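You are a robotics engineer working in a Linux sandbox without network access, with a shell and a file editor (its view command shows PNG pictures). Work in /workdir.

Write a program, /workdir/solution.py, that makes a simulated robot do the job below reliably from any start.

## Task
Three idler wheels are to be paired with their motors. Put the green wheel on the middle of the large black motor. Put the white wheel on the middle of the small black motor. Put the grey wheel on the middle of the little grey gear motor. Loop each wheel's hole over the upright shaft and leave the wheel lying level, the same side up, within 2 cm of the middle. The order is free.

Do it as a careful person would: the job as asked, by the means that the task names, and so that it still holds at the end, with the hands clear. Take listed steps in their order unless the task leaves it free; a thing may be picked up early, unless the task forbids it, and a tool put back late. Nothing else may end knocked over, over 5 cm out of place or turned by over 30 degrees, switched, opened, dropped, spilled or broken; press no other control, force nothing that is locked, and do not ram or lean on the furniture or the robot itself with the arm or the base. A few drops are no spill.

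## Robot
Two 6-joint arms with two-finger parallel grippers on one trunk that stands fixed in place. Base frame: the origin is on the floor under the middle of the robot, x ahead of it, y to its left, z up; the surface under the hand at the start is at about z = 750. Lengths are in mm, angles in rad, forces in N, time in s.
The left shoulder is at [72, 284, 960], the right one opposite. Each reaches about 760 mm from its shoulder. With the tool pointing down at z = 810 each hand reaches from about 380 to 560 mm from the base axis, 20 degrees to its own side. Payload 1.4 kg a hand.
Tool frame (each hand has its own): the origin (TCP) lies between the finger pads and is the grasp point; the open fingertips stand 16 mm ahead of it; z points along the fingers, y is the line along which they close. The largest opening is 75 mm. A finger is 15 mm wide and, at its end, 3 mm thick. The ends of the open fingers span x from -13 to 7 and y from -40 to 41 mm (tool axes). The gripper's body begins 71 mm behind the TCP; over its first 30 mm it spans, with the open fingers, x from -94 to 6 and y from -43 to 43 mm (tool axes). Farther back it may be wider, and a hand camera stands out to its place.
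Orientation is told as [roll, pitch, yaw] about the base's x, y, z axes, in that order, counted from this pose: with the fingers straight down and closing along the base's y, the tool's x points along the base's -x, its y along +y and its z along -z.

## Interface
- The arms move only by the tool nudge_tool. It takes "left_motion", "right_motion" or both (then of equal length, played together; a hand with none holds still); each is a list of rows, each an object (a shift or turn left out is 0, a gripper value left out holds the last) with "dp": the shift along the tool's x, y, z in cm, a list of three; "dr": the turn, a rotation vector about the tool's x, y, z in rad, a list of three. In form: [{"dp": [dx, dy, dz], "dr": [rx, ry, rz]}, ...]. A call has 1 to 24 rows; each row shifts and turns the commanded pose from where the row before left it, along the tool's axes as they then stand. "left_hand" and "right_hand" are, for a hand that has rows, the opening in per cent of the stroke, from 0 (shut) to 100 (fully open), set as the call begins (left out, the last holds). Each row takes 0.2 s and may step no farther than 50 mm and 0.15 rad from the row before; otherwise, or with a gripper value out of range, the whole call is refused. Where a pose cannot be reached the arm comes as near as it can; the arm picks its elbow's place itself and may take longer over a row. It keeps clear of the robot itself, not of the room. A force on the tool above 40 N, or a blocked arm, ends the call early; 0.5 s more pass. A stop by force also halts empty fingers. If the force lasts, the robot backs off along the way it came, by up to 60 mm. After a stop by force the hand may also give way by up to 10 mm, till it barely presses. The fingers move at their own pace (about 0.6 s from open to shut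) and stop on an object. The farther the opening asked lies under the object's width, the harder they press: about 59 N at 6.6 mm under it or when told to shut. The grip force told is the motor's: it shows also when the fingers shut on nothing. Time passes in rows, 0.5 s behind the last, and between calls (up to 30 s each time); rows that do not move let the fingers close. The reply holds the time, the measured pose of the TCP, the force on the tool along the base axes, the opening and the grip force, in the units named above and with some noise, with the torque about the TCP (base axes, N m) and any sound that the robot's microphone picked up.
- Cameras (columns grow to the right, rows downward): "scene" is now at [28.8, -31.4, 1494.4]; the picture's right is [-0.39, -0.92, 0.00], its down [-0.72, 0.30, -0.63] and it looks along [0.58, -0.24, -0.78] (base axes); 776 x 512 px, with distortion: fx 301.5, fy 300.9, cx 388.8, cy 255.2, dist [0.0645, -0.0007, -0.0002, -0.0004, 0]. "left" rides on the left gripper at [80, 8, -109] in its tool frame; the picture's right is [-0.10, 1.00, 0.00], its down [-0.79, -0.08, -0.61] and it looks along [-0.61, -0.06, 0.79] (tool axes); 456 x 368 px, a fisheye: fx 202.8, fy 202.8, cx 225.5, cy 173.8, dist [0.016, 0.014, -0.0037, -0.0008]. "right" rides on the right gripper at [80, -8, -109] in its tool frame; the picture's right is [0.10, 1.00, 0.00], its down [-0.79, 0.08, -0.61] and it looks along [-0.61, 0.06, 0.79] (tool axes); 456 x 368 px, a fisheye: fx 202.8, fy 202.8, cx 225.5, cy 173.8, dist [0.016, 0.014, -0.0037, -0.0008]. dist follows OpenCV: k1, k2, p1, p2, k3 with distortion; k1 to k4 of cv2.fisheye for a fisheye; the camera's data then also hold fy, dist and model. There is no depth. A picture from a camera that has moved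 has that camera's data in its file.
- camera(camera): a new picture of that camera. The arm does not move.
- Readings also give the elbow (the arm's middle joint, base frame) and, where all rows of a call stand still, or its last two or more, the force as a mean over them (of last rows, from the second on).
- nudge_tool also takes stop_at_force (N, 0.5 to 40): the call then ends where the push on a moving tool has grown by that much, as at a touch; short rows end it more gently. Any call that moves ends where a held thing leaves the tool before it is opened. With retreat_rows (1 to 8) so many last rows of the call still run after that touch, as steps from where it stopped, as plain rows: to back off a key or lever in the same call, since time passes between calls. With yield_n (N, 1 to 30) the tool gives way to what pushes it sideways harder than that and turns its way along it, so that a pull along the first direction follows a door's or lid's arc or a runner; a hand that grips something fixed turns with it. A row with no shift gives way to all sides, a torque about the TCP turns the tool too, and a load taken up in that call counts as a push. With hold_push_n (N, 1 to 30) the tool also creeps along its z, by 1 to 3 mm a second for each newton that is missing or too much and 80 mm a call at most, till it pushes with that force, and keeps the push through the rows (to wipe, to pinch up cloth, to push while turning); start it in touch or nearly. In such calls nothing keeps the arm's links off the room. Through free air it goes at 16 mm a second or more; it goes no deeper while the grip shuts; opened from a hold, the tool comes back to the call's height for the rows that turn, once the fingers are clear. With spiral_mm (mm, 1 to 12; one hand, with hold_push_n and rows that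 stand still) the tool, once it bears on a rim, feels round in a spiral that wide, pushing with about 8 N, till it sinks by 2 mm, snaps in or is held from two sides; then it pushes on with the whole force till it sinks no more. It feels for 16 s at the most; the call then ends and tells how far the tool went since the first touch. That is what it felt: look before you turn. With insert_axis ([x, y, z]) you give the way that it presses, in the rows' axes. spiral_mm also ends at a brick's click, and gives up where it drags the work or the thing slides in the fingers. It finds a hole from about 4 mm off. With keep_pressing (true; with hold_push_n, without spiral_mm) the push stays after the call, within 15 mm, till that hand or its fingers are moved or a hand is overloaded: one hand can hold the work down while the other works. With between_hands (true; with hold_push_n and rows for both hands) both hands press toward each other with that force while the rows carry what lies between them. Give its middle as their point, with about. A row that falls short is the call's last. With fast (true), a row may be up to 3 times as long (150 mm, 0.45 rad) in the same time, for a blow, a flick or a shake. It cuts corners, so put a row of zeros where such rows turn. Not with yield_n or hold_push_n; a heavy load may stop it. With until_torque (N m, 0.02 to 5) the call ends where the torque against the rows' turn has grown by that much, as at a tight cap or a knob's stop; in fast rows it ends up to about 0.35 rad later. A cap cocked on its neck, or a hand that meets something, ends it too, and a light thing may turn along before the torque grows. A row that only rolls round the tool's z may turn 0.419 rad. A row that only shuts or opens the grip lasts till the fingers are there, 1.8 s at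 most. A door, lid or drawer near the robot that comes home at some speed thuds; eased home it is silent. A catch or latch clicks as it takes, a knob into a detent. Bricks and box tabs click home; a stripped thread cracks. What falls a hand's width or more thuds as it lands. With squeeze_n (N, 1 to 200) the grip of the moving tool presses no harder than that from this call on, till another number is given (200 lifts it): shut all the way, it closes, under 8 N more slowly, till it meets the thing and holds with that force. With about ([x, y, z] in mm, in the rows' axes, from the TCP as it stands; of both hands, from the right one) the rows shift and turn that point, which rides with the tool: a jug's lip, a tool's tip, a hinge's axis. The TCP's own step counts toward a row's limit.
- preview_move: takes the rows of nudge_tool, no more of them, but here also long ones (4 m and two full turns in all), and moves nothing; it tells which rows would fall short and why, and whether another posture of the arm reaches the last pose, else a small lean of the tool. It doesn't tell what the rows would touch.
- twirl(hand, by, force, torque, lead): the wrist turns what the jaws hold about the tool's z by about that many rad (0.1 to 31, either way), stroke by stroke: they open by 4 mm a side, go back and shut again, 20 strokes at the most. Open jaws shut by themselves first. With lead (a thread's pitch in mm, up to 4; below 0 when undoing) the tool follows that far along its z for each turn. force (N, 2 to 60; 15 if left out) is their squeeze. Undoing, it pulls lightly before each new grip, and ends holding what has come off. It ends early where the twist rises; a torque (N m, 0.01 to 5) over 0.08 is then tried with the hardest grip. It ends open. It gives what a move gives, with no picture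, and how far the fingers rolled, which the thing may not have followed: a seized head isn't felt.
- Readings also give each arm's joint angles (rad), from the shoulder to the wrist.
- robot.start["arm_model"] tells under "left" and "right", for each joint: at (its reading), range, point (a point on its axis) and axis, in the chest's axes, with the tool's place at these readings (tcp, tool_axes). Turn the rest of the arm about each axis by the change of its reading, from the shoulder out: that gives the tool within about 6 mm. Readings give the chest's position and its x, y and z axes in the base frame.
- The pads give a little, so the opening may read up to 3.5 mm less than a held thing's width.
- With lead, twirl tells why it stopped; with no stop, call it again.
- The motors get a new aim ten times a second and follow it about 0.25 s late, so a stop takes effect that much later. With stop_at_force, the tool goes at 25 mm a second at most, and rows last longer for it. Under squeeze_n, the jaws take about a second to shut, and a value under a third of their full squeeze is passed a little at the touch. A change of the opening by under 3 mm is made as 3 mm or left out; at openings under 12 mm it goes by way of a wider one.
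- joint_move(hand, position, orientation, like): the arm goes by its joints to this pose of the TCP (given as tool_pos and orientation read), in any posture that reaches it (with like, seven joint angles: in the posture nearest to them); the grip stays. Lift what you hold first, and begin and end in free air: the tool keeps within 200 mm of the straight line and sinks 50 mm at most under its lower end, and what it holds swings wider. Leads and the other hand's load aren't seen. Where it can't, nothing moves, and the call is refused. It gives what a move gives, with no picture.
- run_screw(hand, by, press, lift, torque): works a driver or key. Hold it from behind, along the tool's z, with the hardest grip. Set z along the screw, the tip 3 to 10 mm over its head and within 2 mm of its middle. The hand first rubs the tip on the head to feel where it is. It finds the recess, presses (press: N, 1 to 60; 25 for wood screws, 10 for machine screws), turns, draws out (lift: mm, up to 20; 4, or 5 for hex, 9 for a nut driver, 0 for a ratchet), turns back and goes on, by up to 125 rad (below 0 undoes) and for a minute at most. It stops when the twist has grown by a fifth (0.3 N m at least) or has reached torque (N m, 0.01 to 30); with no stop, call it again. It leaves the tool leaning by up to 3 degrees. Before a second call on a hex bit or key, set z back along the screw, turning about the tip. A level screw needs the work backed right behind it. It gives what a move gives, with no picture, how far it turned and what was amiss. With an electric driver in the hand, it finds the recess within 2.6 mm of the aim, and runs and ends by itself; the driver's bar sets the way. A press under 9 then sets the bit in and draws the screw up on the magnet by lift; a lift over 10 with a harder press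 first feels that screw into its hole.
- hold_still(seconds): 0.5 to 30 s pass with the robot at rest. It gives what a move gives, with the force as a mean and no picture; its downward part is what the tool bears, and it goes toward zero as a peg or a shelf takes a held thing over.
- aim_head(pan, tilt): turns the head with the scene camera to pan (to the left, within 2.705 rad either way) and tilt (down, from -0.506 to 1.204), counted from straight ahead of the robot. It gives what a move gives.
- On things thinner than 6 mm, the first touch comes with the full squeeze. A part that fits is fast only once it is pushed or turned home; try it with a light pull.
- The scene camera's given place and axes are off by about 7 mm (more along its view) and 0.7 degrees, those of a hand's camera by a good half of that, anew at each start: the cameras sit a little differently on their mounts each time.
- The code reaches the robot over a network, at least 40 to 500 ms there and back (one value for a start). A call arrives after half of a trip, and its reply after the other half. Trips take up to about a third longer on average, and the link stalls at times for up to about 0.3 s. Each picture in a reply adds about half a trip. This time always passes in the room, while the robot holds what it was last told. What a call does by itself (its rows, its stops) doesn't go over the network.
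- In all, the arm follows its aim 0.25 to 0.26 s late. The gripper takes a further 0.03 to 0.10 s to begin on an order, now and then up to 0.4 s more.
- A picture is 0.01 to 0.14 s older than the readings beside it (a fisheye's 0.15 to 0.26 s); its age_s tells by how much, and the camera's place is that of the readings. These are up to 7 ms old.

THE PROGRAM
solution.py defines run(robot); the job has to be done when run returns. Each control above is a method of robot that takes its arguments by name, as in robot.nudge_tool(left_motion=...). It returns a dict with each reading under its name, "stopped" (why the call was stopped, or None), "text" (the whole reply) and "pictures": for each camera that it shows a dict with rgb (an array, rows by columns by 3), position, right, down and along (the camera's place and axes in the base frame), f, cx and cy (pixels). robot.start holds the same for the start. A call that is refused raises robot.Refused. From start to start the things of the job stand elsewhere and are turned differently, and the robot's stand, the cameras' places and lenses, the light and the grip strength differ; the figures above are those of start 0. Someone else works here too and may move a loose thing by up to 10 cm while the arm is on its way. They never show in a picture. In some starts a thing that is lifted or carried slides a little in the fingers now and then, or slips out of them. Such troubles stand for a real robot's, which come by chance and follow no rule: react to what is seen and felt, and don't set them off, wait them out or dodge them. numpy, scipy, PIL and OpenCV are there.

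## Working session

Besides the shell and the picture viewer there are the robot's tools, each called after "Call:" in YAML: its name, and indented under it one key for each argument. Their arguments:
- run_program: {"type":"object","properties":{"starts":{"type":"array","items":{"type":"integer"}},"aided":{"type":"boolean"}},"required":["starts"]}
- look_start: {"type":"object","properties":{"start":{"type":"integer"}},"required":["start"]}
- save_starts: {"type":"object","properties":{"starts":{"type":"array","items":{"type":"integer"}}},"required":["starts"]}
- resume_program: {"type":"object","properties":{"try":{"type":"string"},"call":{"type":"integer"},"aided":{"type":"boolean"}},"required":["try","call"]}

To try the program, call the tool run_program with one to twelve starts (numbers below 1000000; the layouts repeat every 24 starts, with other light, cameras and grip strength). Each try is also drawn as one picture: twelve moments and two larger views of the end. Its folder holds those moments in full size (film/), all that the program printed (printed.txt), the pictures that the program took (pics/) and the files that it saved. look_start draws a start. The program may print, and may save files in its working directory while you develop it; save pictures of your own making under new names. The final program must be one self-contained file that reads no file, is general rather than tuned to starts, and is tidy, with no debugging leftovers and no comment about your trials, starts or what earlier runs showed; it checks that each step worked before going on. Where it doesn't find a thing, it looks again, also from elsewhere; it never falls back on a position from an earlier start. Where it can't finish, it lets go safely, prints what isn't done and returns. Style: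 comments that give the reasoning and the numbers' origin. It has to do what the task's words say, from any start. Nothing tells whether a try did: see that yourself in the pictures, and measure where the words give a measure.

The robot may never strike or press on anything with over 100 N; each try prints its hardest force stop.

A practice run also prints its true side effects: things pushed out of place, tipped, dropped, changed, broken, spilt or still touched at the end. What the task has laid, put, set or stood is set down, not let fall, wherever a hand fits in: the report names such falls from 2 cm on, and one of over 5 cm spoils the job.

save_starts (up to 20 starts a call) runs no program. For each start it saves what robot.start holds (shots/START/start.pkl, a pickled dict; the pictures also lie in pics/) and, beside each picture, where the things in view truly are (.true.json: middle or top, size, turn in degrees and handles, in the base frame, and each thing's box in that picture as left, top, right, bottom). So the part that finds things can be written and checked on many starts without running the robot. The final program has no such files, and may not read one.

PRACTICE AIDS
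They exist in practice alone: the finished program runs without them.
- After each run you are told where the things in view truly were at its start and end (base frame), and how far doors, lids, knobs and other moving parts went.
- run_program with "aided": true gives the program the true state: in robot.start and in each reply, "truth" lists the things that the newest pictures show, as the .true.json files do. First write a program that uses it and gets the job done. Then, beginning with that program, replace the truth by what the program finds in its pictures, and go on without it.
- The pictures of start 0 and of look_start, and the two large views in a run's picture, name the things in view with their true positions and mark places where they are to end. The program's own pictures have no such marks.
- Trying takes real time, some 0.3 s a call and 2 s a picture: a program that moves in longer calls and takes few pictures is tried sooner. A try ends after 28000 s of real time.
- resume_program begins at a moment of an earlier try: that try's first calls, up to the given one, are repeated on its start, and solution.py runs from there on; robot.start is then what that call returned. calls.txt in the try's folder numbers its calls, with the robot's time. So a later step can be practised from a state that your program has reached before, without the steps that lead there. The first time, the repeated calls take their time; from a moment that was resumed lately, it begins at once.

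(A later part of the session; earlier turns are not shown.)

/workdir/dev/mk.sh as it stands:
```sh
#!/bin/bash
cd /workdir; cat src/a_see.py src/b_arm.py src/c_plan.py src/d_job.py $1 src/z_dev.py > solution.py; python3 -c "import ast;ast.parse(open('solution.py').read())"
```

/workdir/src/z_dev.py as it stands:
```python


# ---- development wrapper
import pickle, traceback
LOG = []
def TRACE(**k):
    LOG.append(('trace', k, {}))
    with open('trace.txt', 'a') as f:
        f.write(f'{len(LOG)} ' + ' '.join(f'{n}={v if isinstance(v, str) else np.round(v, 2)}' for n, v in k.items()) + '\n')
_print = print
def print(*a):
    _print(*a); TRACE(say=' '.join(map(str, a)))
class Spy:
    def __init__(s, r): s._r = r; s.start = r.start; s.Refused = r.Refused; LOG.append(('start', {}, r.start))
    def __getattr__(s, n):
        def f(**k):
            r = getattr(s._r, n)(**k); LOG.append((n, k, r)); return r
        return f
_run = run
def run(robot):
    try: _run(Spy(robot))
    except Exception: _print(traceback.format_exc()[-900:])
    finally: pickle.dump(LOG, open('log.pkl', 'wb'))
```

```bash
cd /workdir && dev/mk.sh && wc -l src/*.py solution.py && cat src/a_see.py
```

```text
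   440 src/a_see.py
   204 src/b_arm.py
   127 src/c_plan.py
   316 src/d_job.py
    23 src/z_dev.py
  1110 solution.py
  2220 total
"""Put three idler wheels on the shafts of their motors.

The head camera maps the bench while both arms are parked. For each pair a
plan picks the arm and the lean of the tool that reach both parts and keep
clear of the rest. The arms truly lie centimetres from where they are read, so
all close work is steered by the hand camera: outline models of the wheel and
the motor are fitted in one picture, and only their offset is acted on.

Lengths are in mm and angles in rad.
"""
import itertools

import cv2
import numpy as np
from scipy.spatial.transform import Rotation

BENCH = 750.0  # height of the bench, as the task gives it
UP = np.array([0.0, 0.0, 1.0])


class Setback(Exception):
    """A step did not work out; the bench has to be looked at anew."""


class OutOfSight(Setback):
    def __init__(self, part):
        super().__init__(f"the {part.name} is not where it just was")
        self.part = part


# ------------------------------------------------------------------ geometry

def turn(vector):
    """The rotation matrix of a rotation vector."""
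    return Rotation.from_rotvec(vector).as_matrix()


def turn_vector(matrix):
    return Rotation.from_matrix(matrix).as_rotvec()


def turn_onto(a, b):
    """The least rotation that takes unit vector a to unit vector b."""
    axis = np.cross(a, b)
    sine = np.linalg.norm(axis)
    return turn(axis * np.arctan2(sine, a @ b) / max(sine, 1e-9))


def angle_between(a, b):
    return np.arccos(np.clip(a @ b, -1, 1))


def length(vectors):
    return np.linalg.norm(vectors, axis=-1)


def at_height(xy, z):
    return np.concatenate([xy, np.full(xy.shape[:-1] + (1,), z)], -1)


class Pose:
    """A frame with axes R (columns) and origin t; @ chains poses and points."""

    def __init__(self, R, t):
        self.R, self.t = np.array(R, float), np.array(t, float)

    def __matmul__(self, other):
        if isinstance(other, Pose):
            return Pose(self.R @ other.R, self @ other.t)
        return np.asarray(other, float) @ self.R.T + self.t

    def inverse(self):
        return Pose(self.R.T, -self.t @ self.R)

    def shifted(self, shift):
        return Pose(self.R, self.t + shift)

    @property
    def up(self):
        return self.R[:, 2]


# --------------------------------------------------------------------- parts

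def circle(radius, x=0.0, corners=72):
    angles = np.arange(corners) * 2 * np.pi / corners
    return np.c_[x + radius * np.cos(angles), radius * np.sin(angles)]


def box(x0, x1, half_width):
    return np.array([[x0, -half_width], [x1, -half_width], [x1, half_width], [x0, half_width]])


def octagon(a, chamfer):
    b = a - chamfer
    return np.array([[a, -b], [a, b], [b, a], [-b, a], [-a, b], [-a, -b], [-b, -a], [b, -a]])


class Prism:
    """An upright convex prism; `shows` names the edges that a picture has."""

    def __init__(self, corners, bottom, top, shows, solid=True):
        self.corners, self.bottom, self.top = corners, bottom, top
        self.shows, self.solid, self.round = shows, solid, len(corners) > 8
        sides = np.roll(corners, -1, 0) - corners
        self.girth = np.r_[0, np.cumsum(length(sides))]
        self.along = sides / length(sides)[:, None]
        self.outward = np.c_[self.along[:, 1], -self.along[:, 0]]
        self.normals = np.r_[at_height(self.outward, 0), [UP, -UP]]
        self.offsets = np.r_[(self.outward * corners).sum(1), top, -bottom]

    def edges(self, eye, step):
        """Rows of point and direction along the edges that face the eye."""
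        front = ((eye[:2] - self.corners) * self.outward).sum(1) > 0
        run = np.arange(step / 2, self.girth[-1], step)
        side = np.searchsorted(self.girth, run) - 1
        rim = self.corners[side] + self.along[side] * (run - self.girth[side])[:, None]
        along = at_height(self.along[side], 0)
        rows = [np.zeros((0, 6))]
        if "top" in self.shows:
            rows.append(np.c_[at_height(rim, self.top), along][front[side] | (eye[2] > self.top)])
        if "bottom" in self.shows:
            rows.append(np.c_[at_height(rim, self.bottom), along][front[side]])
        if "sides" in self.shows:
            before = np.roll(front, 1)
            for corner in self.corners[front != before if self.round else front | before]:
                heights = np.arange(self.bottom + step / 2, self.top, step)
                rows.append(np.reshape([[*corner, z, *UP] for z in heights], (-1, 6)))
        return np.vstack(rows)

    def hides(self, points, eye):
        """Whether the line from each point to the eye passes through."""
        outside = points @ self.normals.T - self.offsets + 0.05
        rate = (eye - points) @ self.normals.T
        cross = -outside / np.where(np.abs(rate) < 1e-9, 1e-9, rate)
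        return np.where(rate < 0, cross, 0).max(1) < np.where(rate >= 0, cross, 1).min(1)


class Part:
    """A wheel or motor, with its origin under the middle of its body.

    The sizes were measured by fitting the prisms to close pictures from all
    sides. `face` is a ring on the top face (inner and outer radius, height)
    and `colour` that ring's colour against the bench, see Picture.colours.
    """

    def __init__(self, name, prisms, radius, face, colour, spread, yaws, seat=0.0, shaft=None):
        self.name, self.prisms, self.radius, self.face = name, prisms, radius, face
        self.colour, self.spread, self.yaws = np.array(colour), np.array(spread), yaws
        self.height = max(prism.top for prism in prisms)
        self.seat = seat  # a motor's face that the wheel comes to lie on
        if shaft:
            self.shaft_x, shaft_radius = shaft
            self.play = BORE - shaft_radius

    def outline(self, eye, step):
        """Points and directions of all the edges that the eye sees."""
        rows = []
        for prism in self.prisms:
            edges = prism.edges(eye, step)
            for other in self.prisms:
                if other.solid and other is not prism:
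                    edges = edges[~other.hides(edges[:, :3], eye)]
            rows.append(edges)
        return np.hsplit(np.vstack(rows), 2)


BORE = 7.0  # radius of a wheel's hole at its underside; above it is widened
ALL_EDGES = "top bottom sides"


def idler_wheel(name, colour, spread):
    prisms = [Prism(circle(27.94), 0, 11.96, ALL_EDGES),
              Prism(circle(11.19), 11, 11.96, "top", solid=False)]
    return Part(name, prisms, 28, (14, 25, 12), colour, spread, [0.0])


def stepper_motor(name, half, chamfers, levels, boss, shaft):
    """Two end caps with a core between them, then a boss and the shaft."""
    cap, core = (octagon(half, chamfer) for chamfer in chamfers)
    core_bottom, core_top, top, seat, tip = levels
    prisms = [Prism(cap, 0, core_bottom, "bottom"),
              Prism(core, core_bottom, core_top, "bottom sides"),
              Prism(cap, core_top, top, "top bottom"),
              Prism(circle(boss), top, seat, "top"),
              Prism(circle(shaft), seat, tip, "top sides")]
    return Part(name, prisms, length(cap[0]), (boss + 2, half - 1, top),
                (0.45, -0.03, -0.7), (0.25, 0.14, 0.45), np.radians(range(0, 90, 10)),
                seat, (0.0, shaft))


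def gear_motor(name):
    """A can with two ears and a plug; a thick hub stands off its middle."""
    shaft_x, hub = 3.96, 5.93
    prisms = [Prism(circle(15.77), 0.33, 22.08, "bottom sides"),
              Prism(circle(15.53), 22.08, 23.08, "top"),
              Prism(circle(hub, shaft_x), 30, 37.15, "sides"),
              Prism(circle(5.42, shaft_x), 37.15, 38.15, "top"),
              Prism(box(-3.36, 3.36, 22.07), 21.97, 22.77, "top"),
              Prism(box(14.04, 19.98, 7.22), 3.05, 18.56, ALL_EDGES)]
    return Part(name, prisms, 22, (6, 14, 23), (0.42, 0.0, -0.3), (0.2, 0.12, 0.35),
                np.radians(range(0, 360, 15)), 23.08, (shaft_x, hub))


MOTOR_OF = {
    idler_wheel("green wheel", (0.14, 0.77, -0.02), (0.3, 0.25, 0.35)):
        stepper_motor("large motor", 28.26, (8.22, 7.62), (6.49, 43.56, 48.61, 49.92, 66.45),
                      13.28, 3.77),
    idler_wheel("white wheel", (0.54, -0.04, 0.28), (0.2, 0.12, 0.2)):
        stepper_motor("small motor", 20.9, (6.16, 5.62), (6.67, 32.95, 37.81, 39.16, 59.27),
                      9.73, 2.48),
    idler_wheel("grey wheel", (0.39, 0.0, -0.22), (0.17, 0.12, 0.2)):
        gear_motor("gear motor"),
}
PARTS = [*MOTOR_OF, *MOTOR_OF.values()]


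# ------------------------------------------------------------------ pictures

class Sighting:
    """A part's pose as fitted in a picture; quality is the share of its
    outline that lies on an edge there."""

    def __init__(self, pose, quality):
        self.pose, self.quality = pose, quality


class Grid:
    """Square cells of the bench round a centre."""

    CELL = 2.0

    def __init__(self, centre, reach_x, reach_y):
        self.x = centre[0] + np.arange(-reach_x, reach_x + 1, self.CELL)
        self.y = centre[1] + np.arange(-reach_y, reach_y + 1, self.CELL)
        self.xy = np.stack(np.meshgrid(self.x, self.y, indexing="ij"), -1)

    def read(self, values, xy):
        cell = np.round((xy - self.xy[0, 0]) / self.CELL).astype(int)
        return values[cell[..., 0].clip(0, len(self.x) - 1), cell[..., 1].clip(0, len(self.y) - 1)]

    def ring(self, inner, outer):
        """A filter that takes the mean over a ring."""
        steps = np.arange(-(outer // self.CELL), outer // self.CELL + 1) * self.CELL
        radius = np.hypot(*np.meshgrid(steps, steps))
        inside = ((radius >= inner) & (radius <= outer)).astype(np.float32)
        return inside / inside.sum()


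class Picture:
    """A camera picture with its lens, and the ways to find parts in it."""

    def __init__(self, data):
        axes = np.array([data["right"], data["down"], data["along"]], float).T
        self.camera = Pose(Rotation.from_matrix(axes).as_matrix(), data["position"])
        self.focal = np.array([data["f"], data["fy"]])
        self.centre = np.array([data["cx"], data["cy"]])
        self.distortion, self.fisheye = data["dist"], data["model"] == "fisheye"
        # How far the bench's height and slope may be from what the camera's
        # given place says: the head is off by 7 mm and 0.7 degrees, a hand
        # by a centimetre or two and up to 6 degrees.
        self.height_doubt, self.tilt_doubt = (20.0, 0.07) if self.fisheye else (3.0, 0.015)
        rgb = np.asarray(data["rgb"], np.float32)
        self.hidden = np.zeros(rgb.shape[:2], np.uint8)
        # Blur mixes light, so only in linear light is an edge where it seems.
        self.light = cv2.GaussianBlur((rgb / 255) ** 2.2, (0, 0), 0.5)
        # In logarithms the lamp's colour and strength are mere offsets:
        # blue against red, green against both, and brightness.
        red, green, blue = cv2.split(np.log(rgb + 6))
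        self.colours = np.dstack([blue - red, green - (red + blue) / 2, green])
        smooth = cv2.GaussianBlur(np.log(rgb + 25), (0, 0), 1.0)
        dx, dy = cv2.Sobel(smooth, -1, 1, 0) / 8, cv2.Sobel(smooth, -1, 0, 1) / 8
        self.slopes = np.dstack([(dx * dx).sum(2), 2 * (dx * dy).sum(2), (dy * dy).sum(2)])

    def project(self, points):
        """Pixels of points in the base frame, by OpenCV's lens models."""
        x, y, z = np.moveaxis((points - self.camera.t) @ self.camera.R, -1, 0)
        if self.fisheye:
            radius = np.hypot(x, y) + 1e-9
            angle = np.arctan2(radius, z)
            gain = angle / radius * np.polyval([*self.distortion[::-1], 1], angle ** 2)
            u, v = x * gain, y * gain
        else:
            k1, k2, p1, p2, k3 = self.distortion
            x, y = x / np.maximum(z, 1), y / np.maximum(z, 1)
            r2 = np.minimum(x * x + y * y, 9)
            gain = np.polyval([k3, k2, k1, 1], r2)
            u = x * gain + 2 * p1 * x * y + p2 * (r2 + 2 * x * x)
            v = y * gain + 2 * p2 * x * y + p1 * (r2 + 2 * y * y)
        return np.stack([u, v], -1) * self.focal + self.centre

    def pixel_rates(self, points):
        """How each point's pixel changes with its x, y and z."""
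        pixels = self.project(points)
        return np.stack([self.project(points + 0.01 * axis) - pixels for axis in np.eye(3)], -1) / 0.01

    def shows(self, pixels):
        rows, columns = self.hidden.shape
        u, v = np.moveaxis(np.round(pixels).astype(int), -1, 0)
        inside = (u > 3) & (u < columns - 4) & (v > 3) & (v < rows - 4)
        return inside & (self.hidden[v.clip(0, rows - 1), u.clip(0, columns - 1)] == 0)

    def hide(self, part, pose):
        """Leave out of later searches what a part covers, and its blurred rim."""
        corners = np.vstack([at_height(prism.corners, z)
                             for prism in part.prisms for z in (prism.bottom, prism.top)])
        hull = cv2.convexHull(np.round(self.project(pose @ corners)).astype(np.int32))
        cv2.fillConvexPoly(self.hidden, hull, 1)
        cv2.polylines(self.hidden, [hull], True, 1, 5)

    def dark_tip(self, root, tip):
        """The pixel at the end of a dark finger that should run from root to
        tip, or None where the background is too dark to tell."""
        root, tip = self.project(root), self.project(tip)
        corner = np.round((root + tip) / 2).astype(int) - 40
        window = self.light[corner[1]:corner[1] + 81, corner[0]:corner[0] + 81, 0]
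        dark, bright = np.percentile(window, [12, 70])
        labels = cv2.connectedComponents((window < 0.8 * dark + 0.2 * bright).astype(np.uint8))[1]
        label = labels[tuple(np.round(root - corner).astype(int)[::-1])]
        if label == 0 or bright < 4 * dark:
            return None
        pixels = np.argwhere(labels == label)[:, ::-1] + corner
        pixels = pixels[length(pixels - tip) < 24]
        if len(pixels) == 0:
            return None
        forward = (tip - root) / length(tip - root)
        behind = (pixels @ forward).max() - pixels @ forward
        if (behind < 4).sum() > 26:  # the end is about 4 pixels wide; more is something else
            return None
        return pixels[behind < 1.5].mean(0) + 2 * forward  # blur rounds the end off

    def outline(self, part, pose, spacing):
        """Visible outline points with their pixels, normals and weights."""
        pixel_size = length(pose.t - self.camera.t) / self.focal[0]
        points, directions = part.outline(pose.inverse() @ self.camera.t, spacing * pixel_size)
        points = pose @ points
        pixels = self.project(points)
        along = (self.project(points + 0.1 * directions @ pose.R.T) - pixels) / 0.1
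        normals = np.c_[along[:, 1], -along[:, 0]] / length(along)[:, None]
        weights = np.minimum(length(along) * pixel_size, 1)  # foreshortened edges count less
        seen = self.shows(pixels)
        return points[seen], pixels[seen], normals[seen], weights[seen]

    def slide(self, part, pose, reach):
        """Shift the outline by up to `reach` pixels onto the best edges;
        returns how well these run along it, and the shifted pose."""
        points, pixels, normals, weights = self.outline(part, pose, 2.0)
        if len(points) < 10:
            return -1.0, pose
        shifts = np.mgrid[-reach:reach + 1, -reach:reach + 1].reshape(2, -1).T
        u, v = np.moveaxis(np.round(pixels).astype(int) + shifts[:, None], -1, 0)
        rows, columns = self.hidden.shape
        slopes = self.slopes[v.clip(0, rows - 1), u.clip(0, columns - 1)]
        across = (slopes * np.c_[normals[:, 0] ** 2, normals.prod(1), normals[:, 1] ** 2]).sum(-1)
        total = slopes[..., 0] + slopes[..., 2]
        scores = (2 * across - total) / (total + 0.04 ** 2) @ weights / weights.sum()
        best = scores.argmax()
        return scores[best], pose.shifted(np.linalg.pinv(self.pixel_rates(points.mean(0))) @ shifts[best])

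    def nearest_edges(self, pixels, normals, reach):
        """Offset and contrast of the best edge along each normal."""
        steps = np.arange(-reach - 1, reach + 1.01, 0.5)
        sideways = 0.7 * np.c_[-normals[:, 1], normals[:, 0]]
        profiles = sum(
            cv2.remap(self.light, (start[:, None] + steps[:, None] * normals[:, None]).astype(np.float32),
                      None, cv2.INTER_CUBIC, borderMode=cv2.BORDER_REPLICATE)
            for start in (pixels - sideways, pixels + sideways)) / 2
        slope = length(profiles[:, 2:] - profiles[:, :-2])
        before, here, after = slope[:, :-2], slope[:, 1:-1], slope[:, 2:]
        contrast = here / (length(profiles[:, 2:-2]) + 0.02) * ((here > before) & (here >= after))
        peak = steps[2:-2] + 0.25 * (before - after) / np.minimum(before - 2 * here + after, -1e-9)
        best = np.arange(len(pixels)), (contrast * np.exp(-0.5 * (steps[2:-2] / (0.6 * reach)) ** 2)).argmax(1)
        return np.where(contrast[best] > 0, peak[best], 0), contrast[best]

    def fit(self, part, guess, tilt_doubt=None, yaw_doubt=0.3):
        """Fit the pose to the edges by robust least squares, near a guess."""
        tilt_doubt = tilt_doubt or self.tilt_doubt
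        prior = np.array([100, 100, self.height_doubt, tilt_doubt, tilt_doubt, yaw_doubt]) ** -2.0
        pose = guess
        for reach in (3, 3, 2, 2, 1.5, 1.5):
            points, pixels, normals, weights = self.outline(part, pose, 1.3)
            if len(points) < 15:
                return Sighting(pose, 0.0)
            offsets, contrast = self.nearest_edges(pixels, normals, reach)
            rates = np.einsum("ni,nij->nj", normals, self.pixel_rates(points))
            rates = np.c_[rates, np.cross(points - pose.t, rates) @ pose.R]
            back = np.r_[guess.t - pose.t, turn_vector(pose.R.T @ guess.R)]
            trust, misses = weights * contrast ** 2 / (contrast ** 2 + 0.12 ** 2), offsets
            for _ in range(4):
                weighted = rates.T * trust / (1 + (4 * misses / reach) ** 2)
                step = np.linalg.solve(weighted @ rates + np.diag(prior), weighted @ offsets + prior * back)
                misses = offsets - rates @ step
            pose = Pose(pose.R @ turn(step[3:]), pose.t + step[:3])
        return Sighting(pose, weights[(np.abs(misses) < 0.7) & (contrast > 0.08)].sum() / weights.sum())

    def follow(self, part, guess, reach, **doubts):
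        """Find again a part that is within `reach` pixels of the guess."""
        return self.fit(part, self.slide(part, guess, reach)[1], **doubts)

    def from_above(self, grid, height):
        """The grid's colours at a height, against the bench round each cell,
        with which cells are seen and which show bare bench."""
        pixels = self.project(at_height(grid.xy, BENCH + height)).astype(np.float32)
        colours, seen = cv2.remap(self.colours, pixels, None, cv2.INTER_LINEAR), self.shows(pixels)
        # The bench is the reddest of the wide surfaces, and fills much of the grid.
        samples = colours[seen] if seen.any() else colours[0]
        colours -= np.median(samples[samples[:, 0] <= np.median(samples[:, 0])], 0)
        bare = seen & (cv2.blur(colours[..., 0], (2, 2)) < 0.22) & (np.abs(colours[..., 1]) < 0.25)
        bare &= colours[..., 2] > -0.8  # shadows are lighter than this, black parts darker
        weight = cv2.blur(bare.astype(np.float32), (61, 61))[..., None] + 1e-3
        return colours - cv2.blur(colours * bare[..., None], (61, 61)) / weight, seen, bare

    def likely_places(self, part, grid, lift):
        """Cells where the part's top face shows, with bench all round it."""
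        inner, outer, height = part.face
        colours, seen, bare_above = self.from_above(grid, height + lift)
        bare_below = self.from_above(grid, 0)[2]
        match = seen * np.exp(-0.5 * (((colours - part.colour) / part.spread) ** 2).sum(-1))
        score = cv2.filter2D(match.astype(np.float32), -1, grid.ring(inner, outer))
        # Beyond the part the bench shows at the face's height, before it at the foot's.
        bare = bare_above | bare_below
        around = np.mean([np.roll(bare, np.round(offset / grid.CELL).astype(int), (0, 1))
                          for offset in circle(part.radius + 5, corners=16)], 0)
        score *= around
        peaks = np.argwhere((score == cv2.dilate(score, np.ones((11, 11)))) & (score > 0.1))
        return sorted(((score[i, j], grid.xy[i, j]) for i, j in peaks), key=lambda p: -p[0])[:4]

    def find(self, part, grid, lift=0.0):
        """All sightings of a part on the grid, `lift` above the bench, as
        (score, sighting) with the best first."""
        found = []
        for score, xy in self.likely_places(part, grid, lift):
            sight = at_height(xy, BENCH + lift + part.face[2]) - self.camera.t
            depths, reach = ((0.9, 1.0, 1.1), 6) if self.fisheye else ((1.0,), 2)
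            guesses = [Pose(turn(yaw * UP), self.camera.t + depth * sight - part.face[2] * UP)
                       for yaw in part.yaws for depth in depths]
            slid = sorted((self.slide(part, guess, reach) for guess in guesses), key=lambda s: -s[0])
            best = max((self.fit(part, pose) for _, pose in slid[:3]), key=lambda s: s.quality)
            found.append((score * best.quality ** 2, best))
        return sorted(found, key=lambda f: -f[0])
```

```bash
cd /workdir && cat src/b_arm.py src/c_plan.py
```

```text
# ---------------------------------------------------------------------- arms

TOOL_DOWN = np.diag([-1.0, 1.0, -1.0])  # the tool's axes at orientation zero
FINGER_CORNER = np.array([7.0, 0.0, 16.0])  # lowest point of a leaning hand
# The tallest shaft is 66 mm; the rest is for the arm's sag, lag and misreading.
CARRY_HEIGHT = 110.0
SWING_RADIUS = 320.0  # an arm swings drawn in, short of the tall things on the bench


def heading_frame(place, heading, up=UP):
    """A frame on the bench with x along the heading; `up` is the bench's
    normal as the arm's readings have it."""
    return Pose(turn_onto(UP, up) @ turn(heading * UP), place)


def grip_pose(pitch):
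    """The tool in the heading frame of a wheel that it grips by the rim.

    The fingers lean forward by `pitch`, with their corners 1.5 mm over the
    bench. The middle of the 15 mm wide pads is then up to 7.5 mm ahead of
    the corners, and right over them when they lean by 0.8.
    """
    axes = turn([0, -pitch, 0]) @ TOOL_DOWN
    return Pose(axes, [-7.5 * (1 - pitch / 0.8), 0, 1.5] - axes @ FINGER_CORNER)


def look_pose(frame, pitch):
    """Over a place and so far back that it lies well inside the hand's picture."""
    return frame @ grip_pose(pitch).shifted([-70 * pitch, 0, CARRY_HEIGHT])


class Arm:
    """One arm with its gripper and camera."""

    def __init__(self, robot, side):
        self.robot, self.side, self.readings = robot, side, robot.start
        self.mount_errors = []
        model = robot.start["arm_model"][side]
        chest = Pose(np.array(robot.start["chest axes"]).T, robot.start["chest position"])
        real = np.ptp(model["range"], axis=1) > 0.1  # one listed joint is fixed
        self.home, self.ranges = np.array(model["at"])[real], np.array(model["range"])[real]
        self.points = (chest @ model["point"])[real]
        self.axes = (np.array(model["axis"]) @ chest.R.T)[real]
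        self.axes /= length(self.axes)[:, None]
        self.home_tool = chest @ Pose(np.array(model["tool_axes"]).T, model["tcp"])
        self.shoulder = self.points[0, :2]  # the first joint turns about the vertical

    @property
    def tool(self):
        axes = Rotation.from_euler("xyz", self.readings[self.side + "_orientation"]).as_matrix()
        return Pose(axes @ TOOL_DOWN, self.readings[self.side + "_tool_pos"])

    @property
    def gap(self):
        return self.readings[self.side + "_finger_gap"]

    @property
    def holds_wheel(self):
        return 49 < self.gap < 59  # 56 mm wide, less the pads' give

    def bearing(self, place):
        x, y = place[:2] - self.shoulder
        return np.arctan2(y, x)

    def chain(self, joints):
        """The tool's axes and place, and the joints' points and axes, for
        many postures at once."""
        R, t = np.tile(np.eye(3), (len(joints), 1, 1)), np.zeros((len(joints), 3))
        points, axes = [], []
        for point, axis, change in zip(self.points, self.axes, (joints - self.home).T):
            points.append(R @ point + t)
            axes.append(R @ axis)
            step = turn(change[:, None] * axis)
            t, R = t + np.einsum("nij,nj->ni", R, point - step @ point), R @ step
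        return R @ self.home_tool.R, R @ self.home_tool.t + t, np.stack(points, 1), np.stack(axes, 1)

    def spare_reach(self, poses):
        """For each pose, by how much the arm could still stretch; -1 where it
        does not get there with 0.08 to spare in every joint."""
        goal_R, goal_t = np.array([p.R for p in poses]), np.array([p.t for p in poses])
        joints = np.tile(self.home, (len(poses), 1))
        lever = 200.0  # weighs turns against shifts
        for _ in range(30):
            R, t, points, axes = self.chain(joints)
            miss = np.c_[goal_t - t, lever * turn_vector(goal_R @ R.transpose(0, 2, 1))]
            rates = np.concatenate([np.cross(axes, t[:, None] - points), lever * axes], -1)
            step = np.linalg.solve(rates @ rates.transpose(0, 2, 1) + 50 * np.eye(len(self.home)),
                                   rates @ miss[..., None])[..., 0]
            step /= np.maximum(np.abs(step).max(1, keepdims=True) / 0.3, 1)
            joints = np.clip(joints + step, self.ranges[:, 0] + 0.08, self.ranges[:, 1] - 0.08)
        upper_arm, forearm = (np.cross(points[:, i + 1] - points[:, i], axes[:, 1]) for i in (1, 2))
        spare = length(upper_arm) + length(forearm) - length(upper_arm + forearm)
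        return np.where(length(miss) < 1, spare, -1.0)

    def round_shoulder(self, pose):
        """Bearing, radius and height of a pose, and its axes without the bearing."""
        bearing = self.bearing(pose.t)
        return np.array([bearing, length(pose.t[:2] - self.shoulder), pose.t[2]]), turn(-bearing * UP) @ pose.R

    def from_shoulder(self, cylinder, axes):
        bearing, radius, height = cylinder
        return Pose(turn(bearing * UP), [*self.shoulder, 0]) @ Pose(axes, [radius, 0, height])

    def arc(self, start, goal, step, twist_step=0.12):
        """Poses from start to goal on an arc round the shoulder."""
        (first, first_axes), (last, last_axes) = self.round_shoulder(start), self.round_shoulder(goal)
        twist = turn_vector(first_axes.T @ last_axes)
        way = length((last - first) * [max(first[1], last[1]), 1, 1])
        count = int(max(way / step, (length(twist) + abs(last[0] - first[0])) / twist_step)) + 1
        return [self.from_shoulder(first + (last - first) * share, first_axes @ turn(twist * share))
                for share in np.linspace(0, 1, count + 1)[1:]]

    def rows(self, poses):
        """Rows through poses, counted from where the tool is read to be.

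        The command leads the soft arm by its sag and friction, and rows
        counted from the reading keep that lead.
        """
        steps = [before.inverse() @ after for before, after in zip([self.tool] + poses, poses)]
        return [{"dp": (s.t / 10).tolist(), "dr": turn_vector(s.R).tolist()} for s in steps]

    def can_go(self, look, low):
        """Ask the robot, which also knows where the arm would meet its own trunk."""
        path = self.arc(self.tool, self.drawn_in(look), 150, 0.5) + [look, low]
        reply = self.robot.preview_move(**{self.side + "_motion": self.rows(path)})
        return "fall short" not in reply["text"]

    def send(self, rows, **options):
        for first in range(0, len(rows), 24):
            self.readings = self.robot.nudge_tool(**{self.side + "_motion": rows[first:first + 24]}, **options)
            if self.readings["stopped"]:
                raise Setback(f"the {self.side} arm was stopped: {self.readings['stopped']}")

    def move(self, goal, step=35.0):
        """Go to a pose; the last row rests, since a picture is 0.26 s old."""
        self.send(self.rows(self.arc(self.tool, goal, step)) + [{}])

    def set_fingers(self, opening, **options):
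        self.send([{}] * 6, **{self.side + "_hand": opening}, **options)

    def rise(self, height):
        """Straight up; friction swallows up to 2 cm, so the rest is made up."""
        for _ in range(3):
            missing = height - self.tool.t[2]
            if missing > 4:
                self.move(self.tool.shifted(missing * UP), 15.0)

    def drawn_in(self, pose):
        (bearing, radius, height), axes = self.round_shoulder(pose)
        return self.from_shoulder((bearing, min(radius, SWING_RADIUS), height), axes)

    def withdraw(self):
        """Up and back by the way that the plan has found clear."""
        self.rise(BENCH + 75)
        (bearing, radius, height), axes = self.round_shoulder(self.tool)
        height = max(height, BENCH + CARRY_HEIGHT + 20)
        if radius > SWING_RADIUS + 10:
            back = min((radius - SWING_RADIUS) / 5, 40)  # a stretched arm cannot rise straight
            self.move(self.from_shoulder((bearing, radius - back, height), axes))
            self.rise(height - 5)
            self.move(self.drawn_in(self.tool))
        self.rise(height - 5)

    def travel(self, goal):
        self.withdraw()
        self.move(self.drawn_in(goal).shifted(10 * UP))
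        self.rise(goal.t[2])
        self.move(goal)

    def park(self):
        """Out to its own side, clear of the head's view and the other arm."""
        goal = self.from_shoulder((0.9 * np.sign(self.shoulder[1]), 220, 980), TOOL_DOWN)
        if length(goal.t - self.tool.t) > 40:
            self.withdraw()
            self.rise(930)
            self.move(goal)

    def look(self):
        """A hand picture, with the camera's place put right by the fingertips.

        The camera sits about 4 mm off its given place, as much as a grip may
        be off. Each picture of the open fingers measures that.
        """
        picture = Picture(self.robot.camera(camera=self.side)["pictures"][self.side])
        if self.gap > 70:
            self.measure_mount(picture)
        if self.mount_errors:
            picture.camera = picture.camera.shifted(self.tool.R @ np.median(self.mount_errors, 0))
        return picture

    def measure_mount(self, picture):
        rates, misses = [], []
        for side in (1, -1):
            tip = self.tool @ (FINGER_CORNER + [0, side * (self.gap / 2 + 0.7), 0])  # by the inner face
            seen = picture.dark_tip(self.tool @ [0, side * (self.gap / 2 + 5), -20], tip)
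            if seen is None:
                return
            rates.append(picture.pixel_rates(tip) @ self.tool.R)
            misses.append(picture.project(tip) - seen)
        error, residue = np.linalg.lstsq(np.vstack(rates), np.concatenate(misses), rcond=None)[:2]
        if length(error) < 18 and residue.sum() < 6:
            self.mount_errors.append(error)


# ------------------------------------------------------------------ planning

# Balls that cover the open hand, as tool x, y, z and radius: fingertips,
# fingers, body, wrist, the camera's bracket and, last, the camera.
HAND = np.array([[0, 40, 8, 9], [0, -40, 8, 9], [-6, 44, -20, 13], [-6, -44, -20, 13],
                 [-14, 42, -52, 20], [-14, -42, -52, 20], [-14, 0, -85, 22],
                 [-50, 25, -90, 28], [-50, -25, -90, 28], [-44, 0, -170, 50],
                 [45, 0, -122, 20], [80, 0, -112, 20]], float)
# Leaning forward lengthens the reach; beyond 0.8 the camera would meet the bench.
PITCHES = np.linspace(0, 0.8, 11)
SIDE_TURNS = np.linspace(-1.5, 1.5, 13)  # of the hand against its arm
# Over a motor the camera has room to spare, and a hole passes a shaft aslant.
TILTS = (0.0, 0.08, 0.16, 0.26)


def penalty(shortfall, scale):
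    return (np.maximum(shortfall, 0) / scale) ** 2


class Stance:
    """How an arm stands at a place: the fingers' heading, their pitch against
    the wheel, and the wheel's own tilt; `height` is the wheel's lowest."""

    def __init__(self, arm, place, heading, pitch, tilt=0.0, height=0.0):
        self.arm, self.place, self.heading, self.pitch, self.tilt = arm, place, heading, pitch, tilt
        self.frame = heading_frame(at_height(place[:2], BENCH), heading)
        self.grip = Pose(turn([0, -tilt, 0]), [0, 0, 0]) @ grip_pose(pitch)
        self.low = self.frame @ self.grip.shifted(height * UP)
        # From this far back the place lies well inside the hand's picture.
        self.look = self.frame @ self.grip.shifted([-70 * (pitch + tilt), 0, CARRY_HEIGHT])
        self.cost = 0.0


class Bench:
    """What is known of the bench: the parts' places and what else stands there."""

    def __init__(self):
        self.grid = Grid((500, 0), 340, 700)  # all that the arms can reach
        self.places, self.finished, self.failed = {}, set(), []
        self.eye = self.to_clutter = self.to_bulk = None

    def map_obstacles(self, picture):
        """Distances to whatever is not bench in a head picture with the parts hidden."""
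        _, seen, bare = picture.from_above(self.grid, 0)
        # Before the bench begins, the floor and the robot itself show.
        begun = np.maximum.accumulate(cv2.erode(bare.astype(np.uint8), np.ones((7, 7))), 0) > 0
        taken = (seen & ~bare & begun).astype(np.uint8)
        # One picture gives no heights; what is wider than 45 mm counts as tall.
        bulk = cv2.morphologyEx(cv2.morphologyEx(taken, cv2.MORPH_CLOSE, np.ones((3, 3))), cv2.MORPH_OPEN,
                                cv2.getStructuringElement(cv2.MORPH_ELLIPSE, (23, 23)))
        clutter = cv2.morphologyEx(taken, cv2.MORPH_OPEN, np.ones((3, 3)))
        self.to_clutter, self.to_bulk, self.to_edge = (
            cv2.distanceTransform(1 - mask, cv2.DIST_L2, 5) * Grid.CELL
            for mask in (clutter, bulk, (~begun).astype(np.uint8)))
        self.eye = picture.camera.t

    def crowding(self, balls, radii, ignored):
        """The cost of how near rows of balls come to the things on the bench."""
        cost = 0.0
        for part, place in self.places.items():
            if part not in ignored:
                beside = length(balls[..., :2] - place[:2]) - part.radius
                above = balls[..., 2] - place[2] - part.height
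                gap = np.where((beside > 0) & (above > 0), np.hypot(beside, above), np.maximum(beside, above))
                cost = cost + penalty(20 - (gap - radii).min(1), 7)
        # A ball is free if it stands over bare bench or the head sees bench behind it.
        stretch = (BENCH - self.eye[2]) / (balls[..., 2:] - self.eye[2])
        behind = self.eye + (balls - self.eye) * stretch
        gap = np.maximum(self.grid.read(self.to_bulk, balls[..., :2]),
                         self.grid.read(self.to_bulk, behind[..., :2]) / stretch[..., 0])
        return cost + penalty(35 - (gap - radii).min(1), 12)

    def stances(self, arm, place, part, pitches, ignored):
        """The ways to grip a wheel at a place, or to bring one to a motor
        there, cheapest first."""
        is_motor = part not in MOTOR_OF
        options = [Stance(arm, place, arm.bearing(place) + side_turn, pitch, tilt, part.seat)
                   for side_turn in SIDE_TURNS for pitch in pitches
                   for tilt in (TILTS if is_motor else [0.0])]
        stages = [[s.low for s in options],
                  [s.frame @ s.grip.shifted((part.height + 25) * UP) for s in options],
                  [s.look for s in options]]
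        spare = np.min([arm.spare_reach(poses) for poses in stages], 0)
        stages += [[arm.arc(arm.drawn_in(s.look), s.look, 100)[index] for s in options] for index in (0,)]
        hands = [np.array([pose @ HAND[:, :3] for pose in poses]) for poses in stages]
        cost = np.max([self.crowding(hand, HAND[:, 3], ignored) for hand in hands], 0)
        camera = hands[0][:, -1:]
        sight = camera + (at_height(place[:2], BENCH + 5) - camera) * np.array([[0.4], [0.6]])
        cost += 0.5 * self.crowding(sight, 5.0, ignored)
        cost += penalty(45 - (camera[:, 0, 2] - BENCH), 10)
        # A nearly straight arm moves in jerks, which a tight hub forgives least.
        tight = is_motor and part.play < 2
        cost += penalty(35 - spare, 14) + tight * penalty(90 - spare, 40)
        if not is_motor:
            cost += penalty(12 - self.grid.read(self.to_clutter, hands[0][:, :2, :2]).min(1), 7)
        for stance, base in zip(options, cost):
            stance.cost = (base + ((stance.heading - arm.bearing(place)) / 0.7) ** 2
                           + (stance.tilt / (0.08 if tight else 0.13)) ** 2
                           # Leaning by 0.6, the camera sees the motor under the wheel.
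                           + is_motor * ((stance.pitch + stance.tilt - 0.6) / 0.35) ** 2
                           + sum(4 for other in self.failed if other.arm is arm
                                 and length(other.place[:2] - place[:2]) < 30
                                 and abs(other.heading - stance.heading) < 0.3))
        # With less to spare than 7 mm the arm wanders by a centimetre.
        return sorted((s for s, room in zip(options, spare) if room > 7), key=lambda s: s.cost)

    def plans(self, arm, wheel):
        """Pairs of stances with one pitch for a wheel and its motor."""
        motor = MOTOR_OF[wheel]
        picks = self.stances(arm, self.places[wheel], wheel, PITCHES, {wheel})
        puts = self.stances(arm, self.places[motor], motor, PITCHES, {wheel, motor})
        best_puts = {put.pitch: put for put in reversed(puts)}
        return [(pick, best_puts[pick.pitch]) for pick in picks if pick.pitch in best_puts]

    def free_spots(self, arm, wheel, pitch):
        """Stances for laying a wheel on bare bench, those nearest its motor first."""
        spots = self.grid.xy[::15, ::15].reshape(-1, 2)
        room = np.min([self.grid.read(self.to_clutter, spots), self.grid.read(self.to_edge, spots)]
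                      + [length(spots - place[:2]) - part.radius
                         for part, place in self.places.items() if part is not wheel], 0)
        radius = length(spots - arm.shoulder)
        spots = spots[(room > 60) & (radius > 300) & (radius < 430 + 200 * pitch)]
        goal = self.places.get(MOTOR_OF[wheel], np.array([400.0, 0.0]))[:2]
        for spot in sorted(spots, key=lambda spot: length(spot - [400, 0]) + 0.3 * length(spot - goal)):
            yield from [s for s in self.stances(arm, spot, wheel, [pitch], {wheel})[:1] if s.cost < 4]
```

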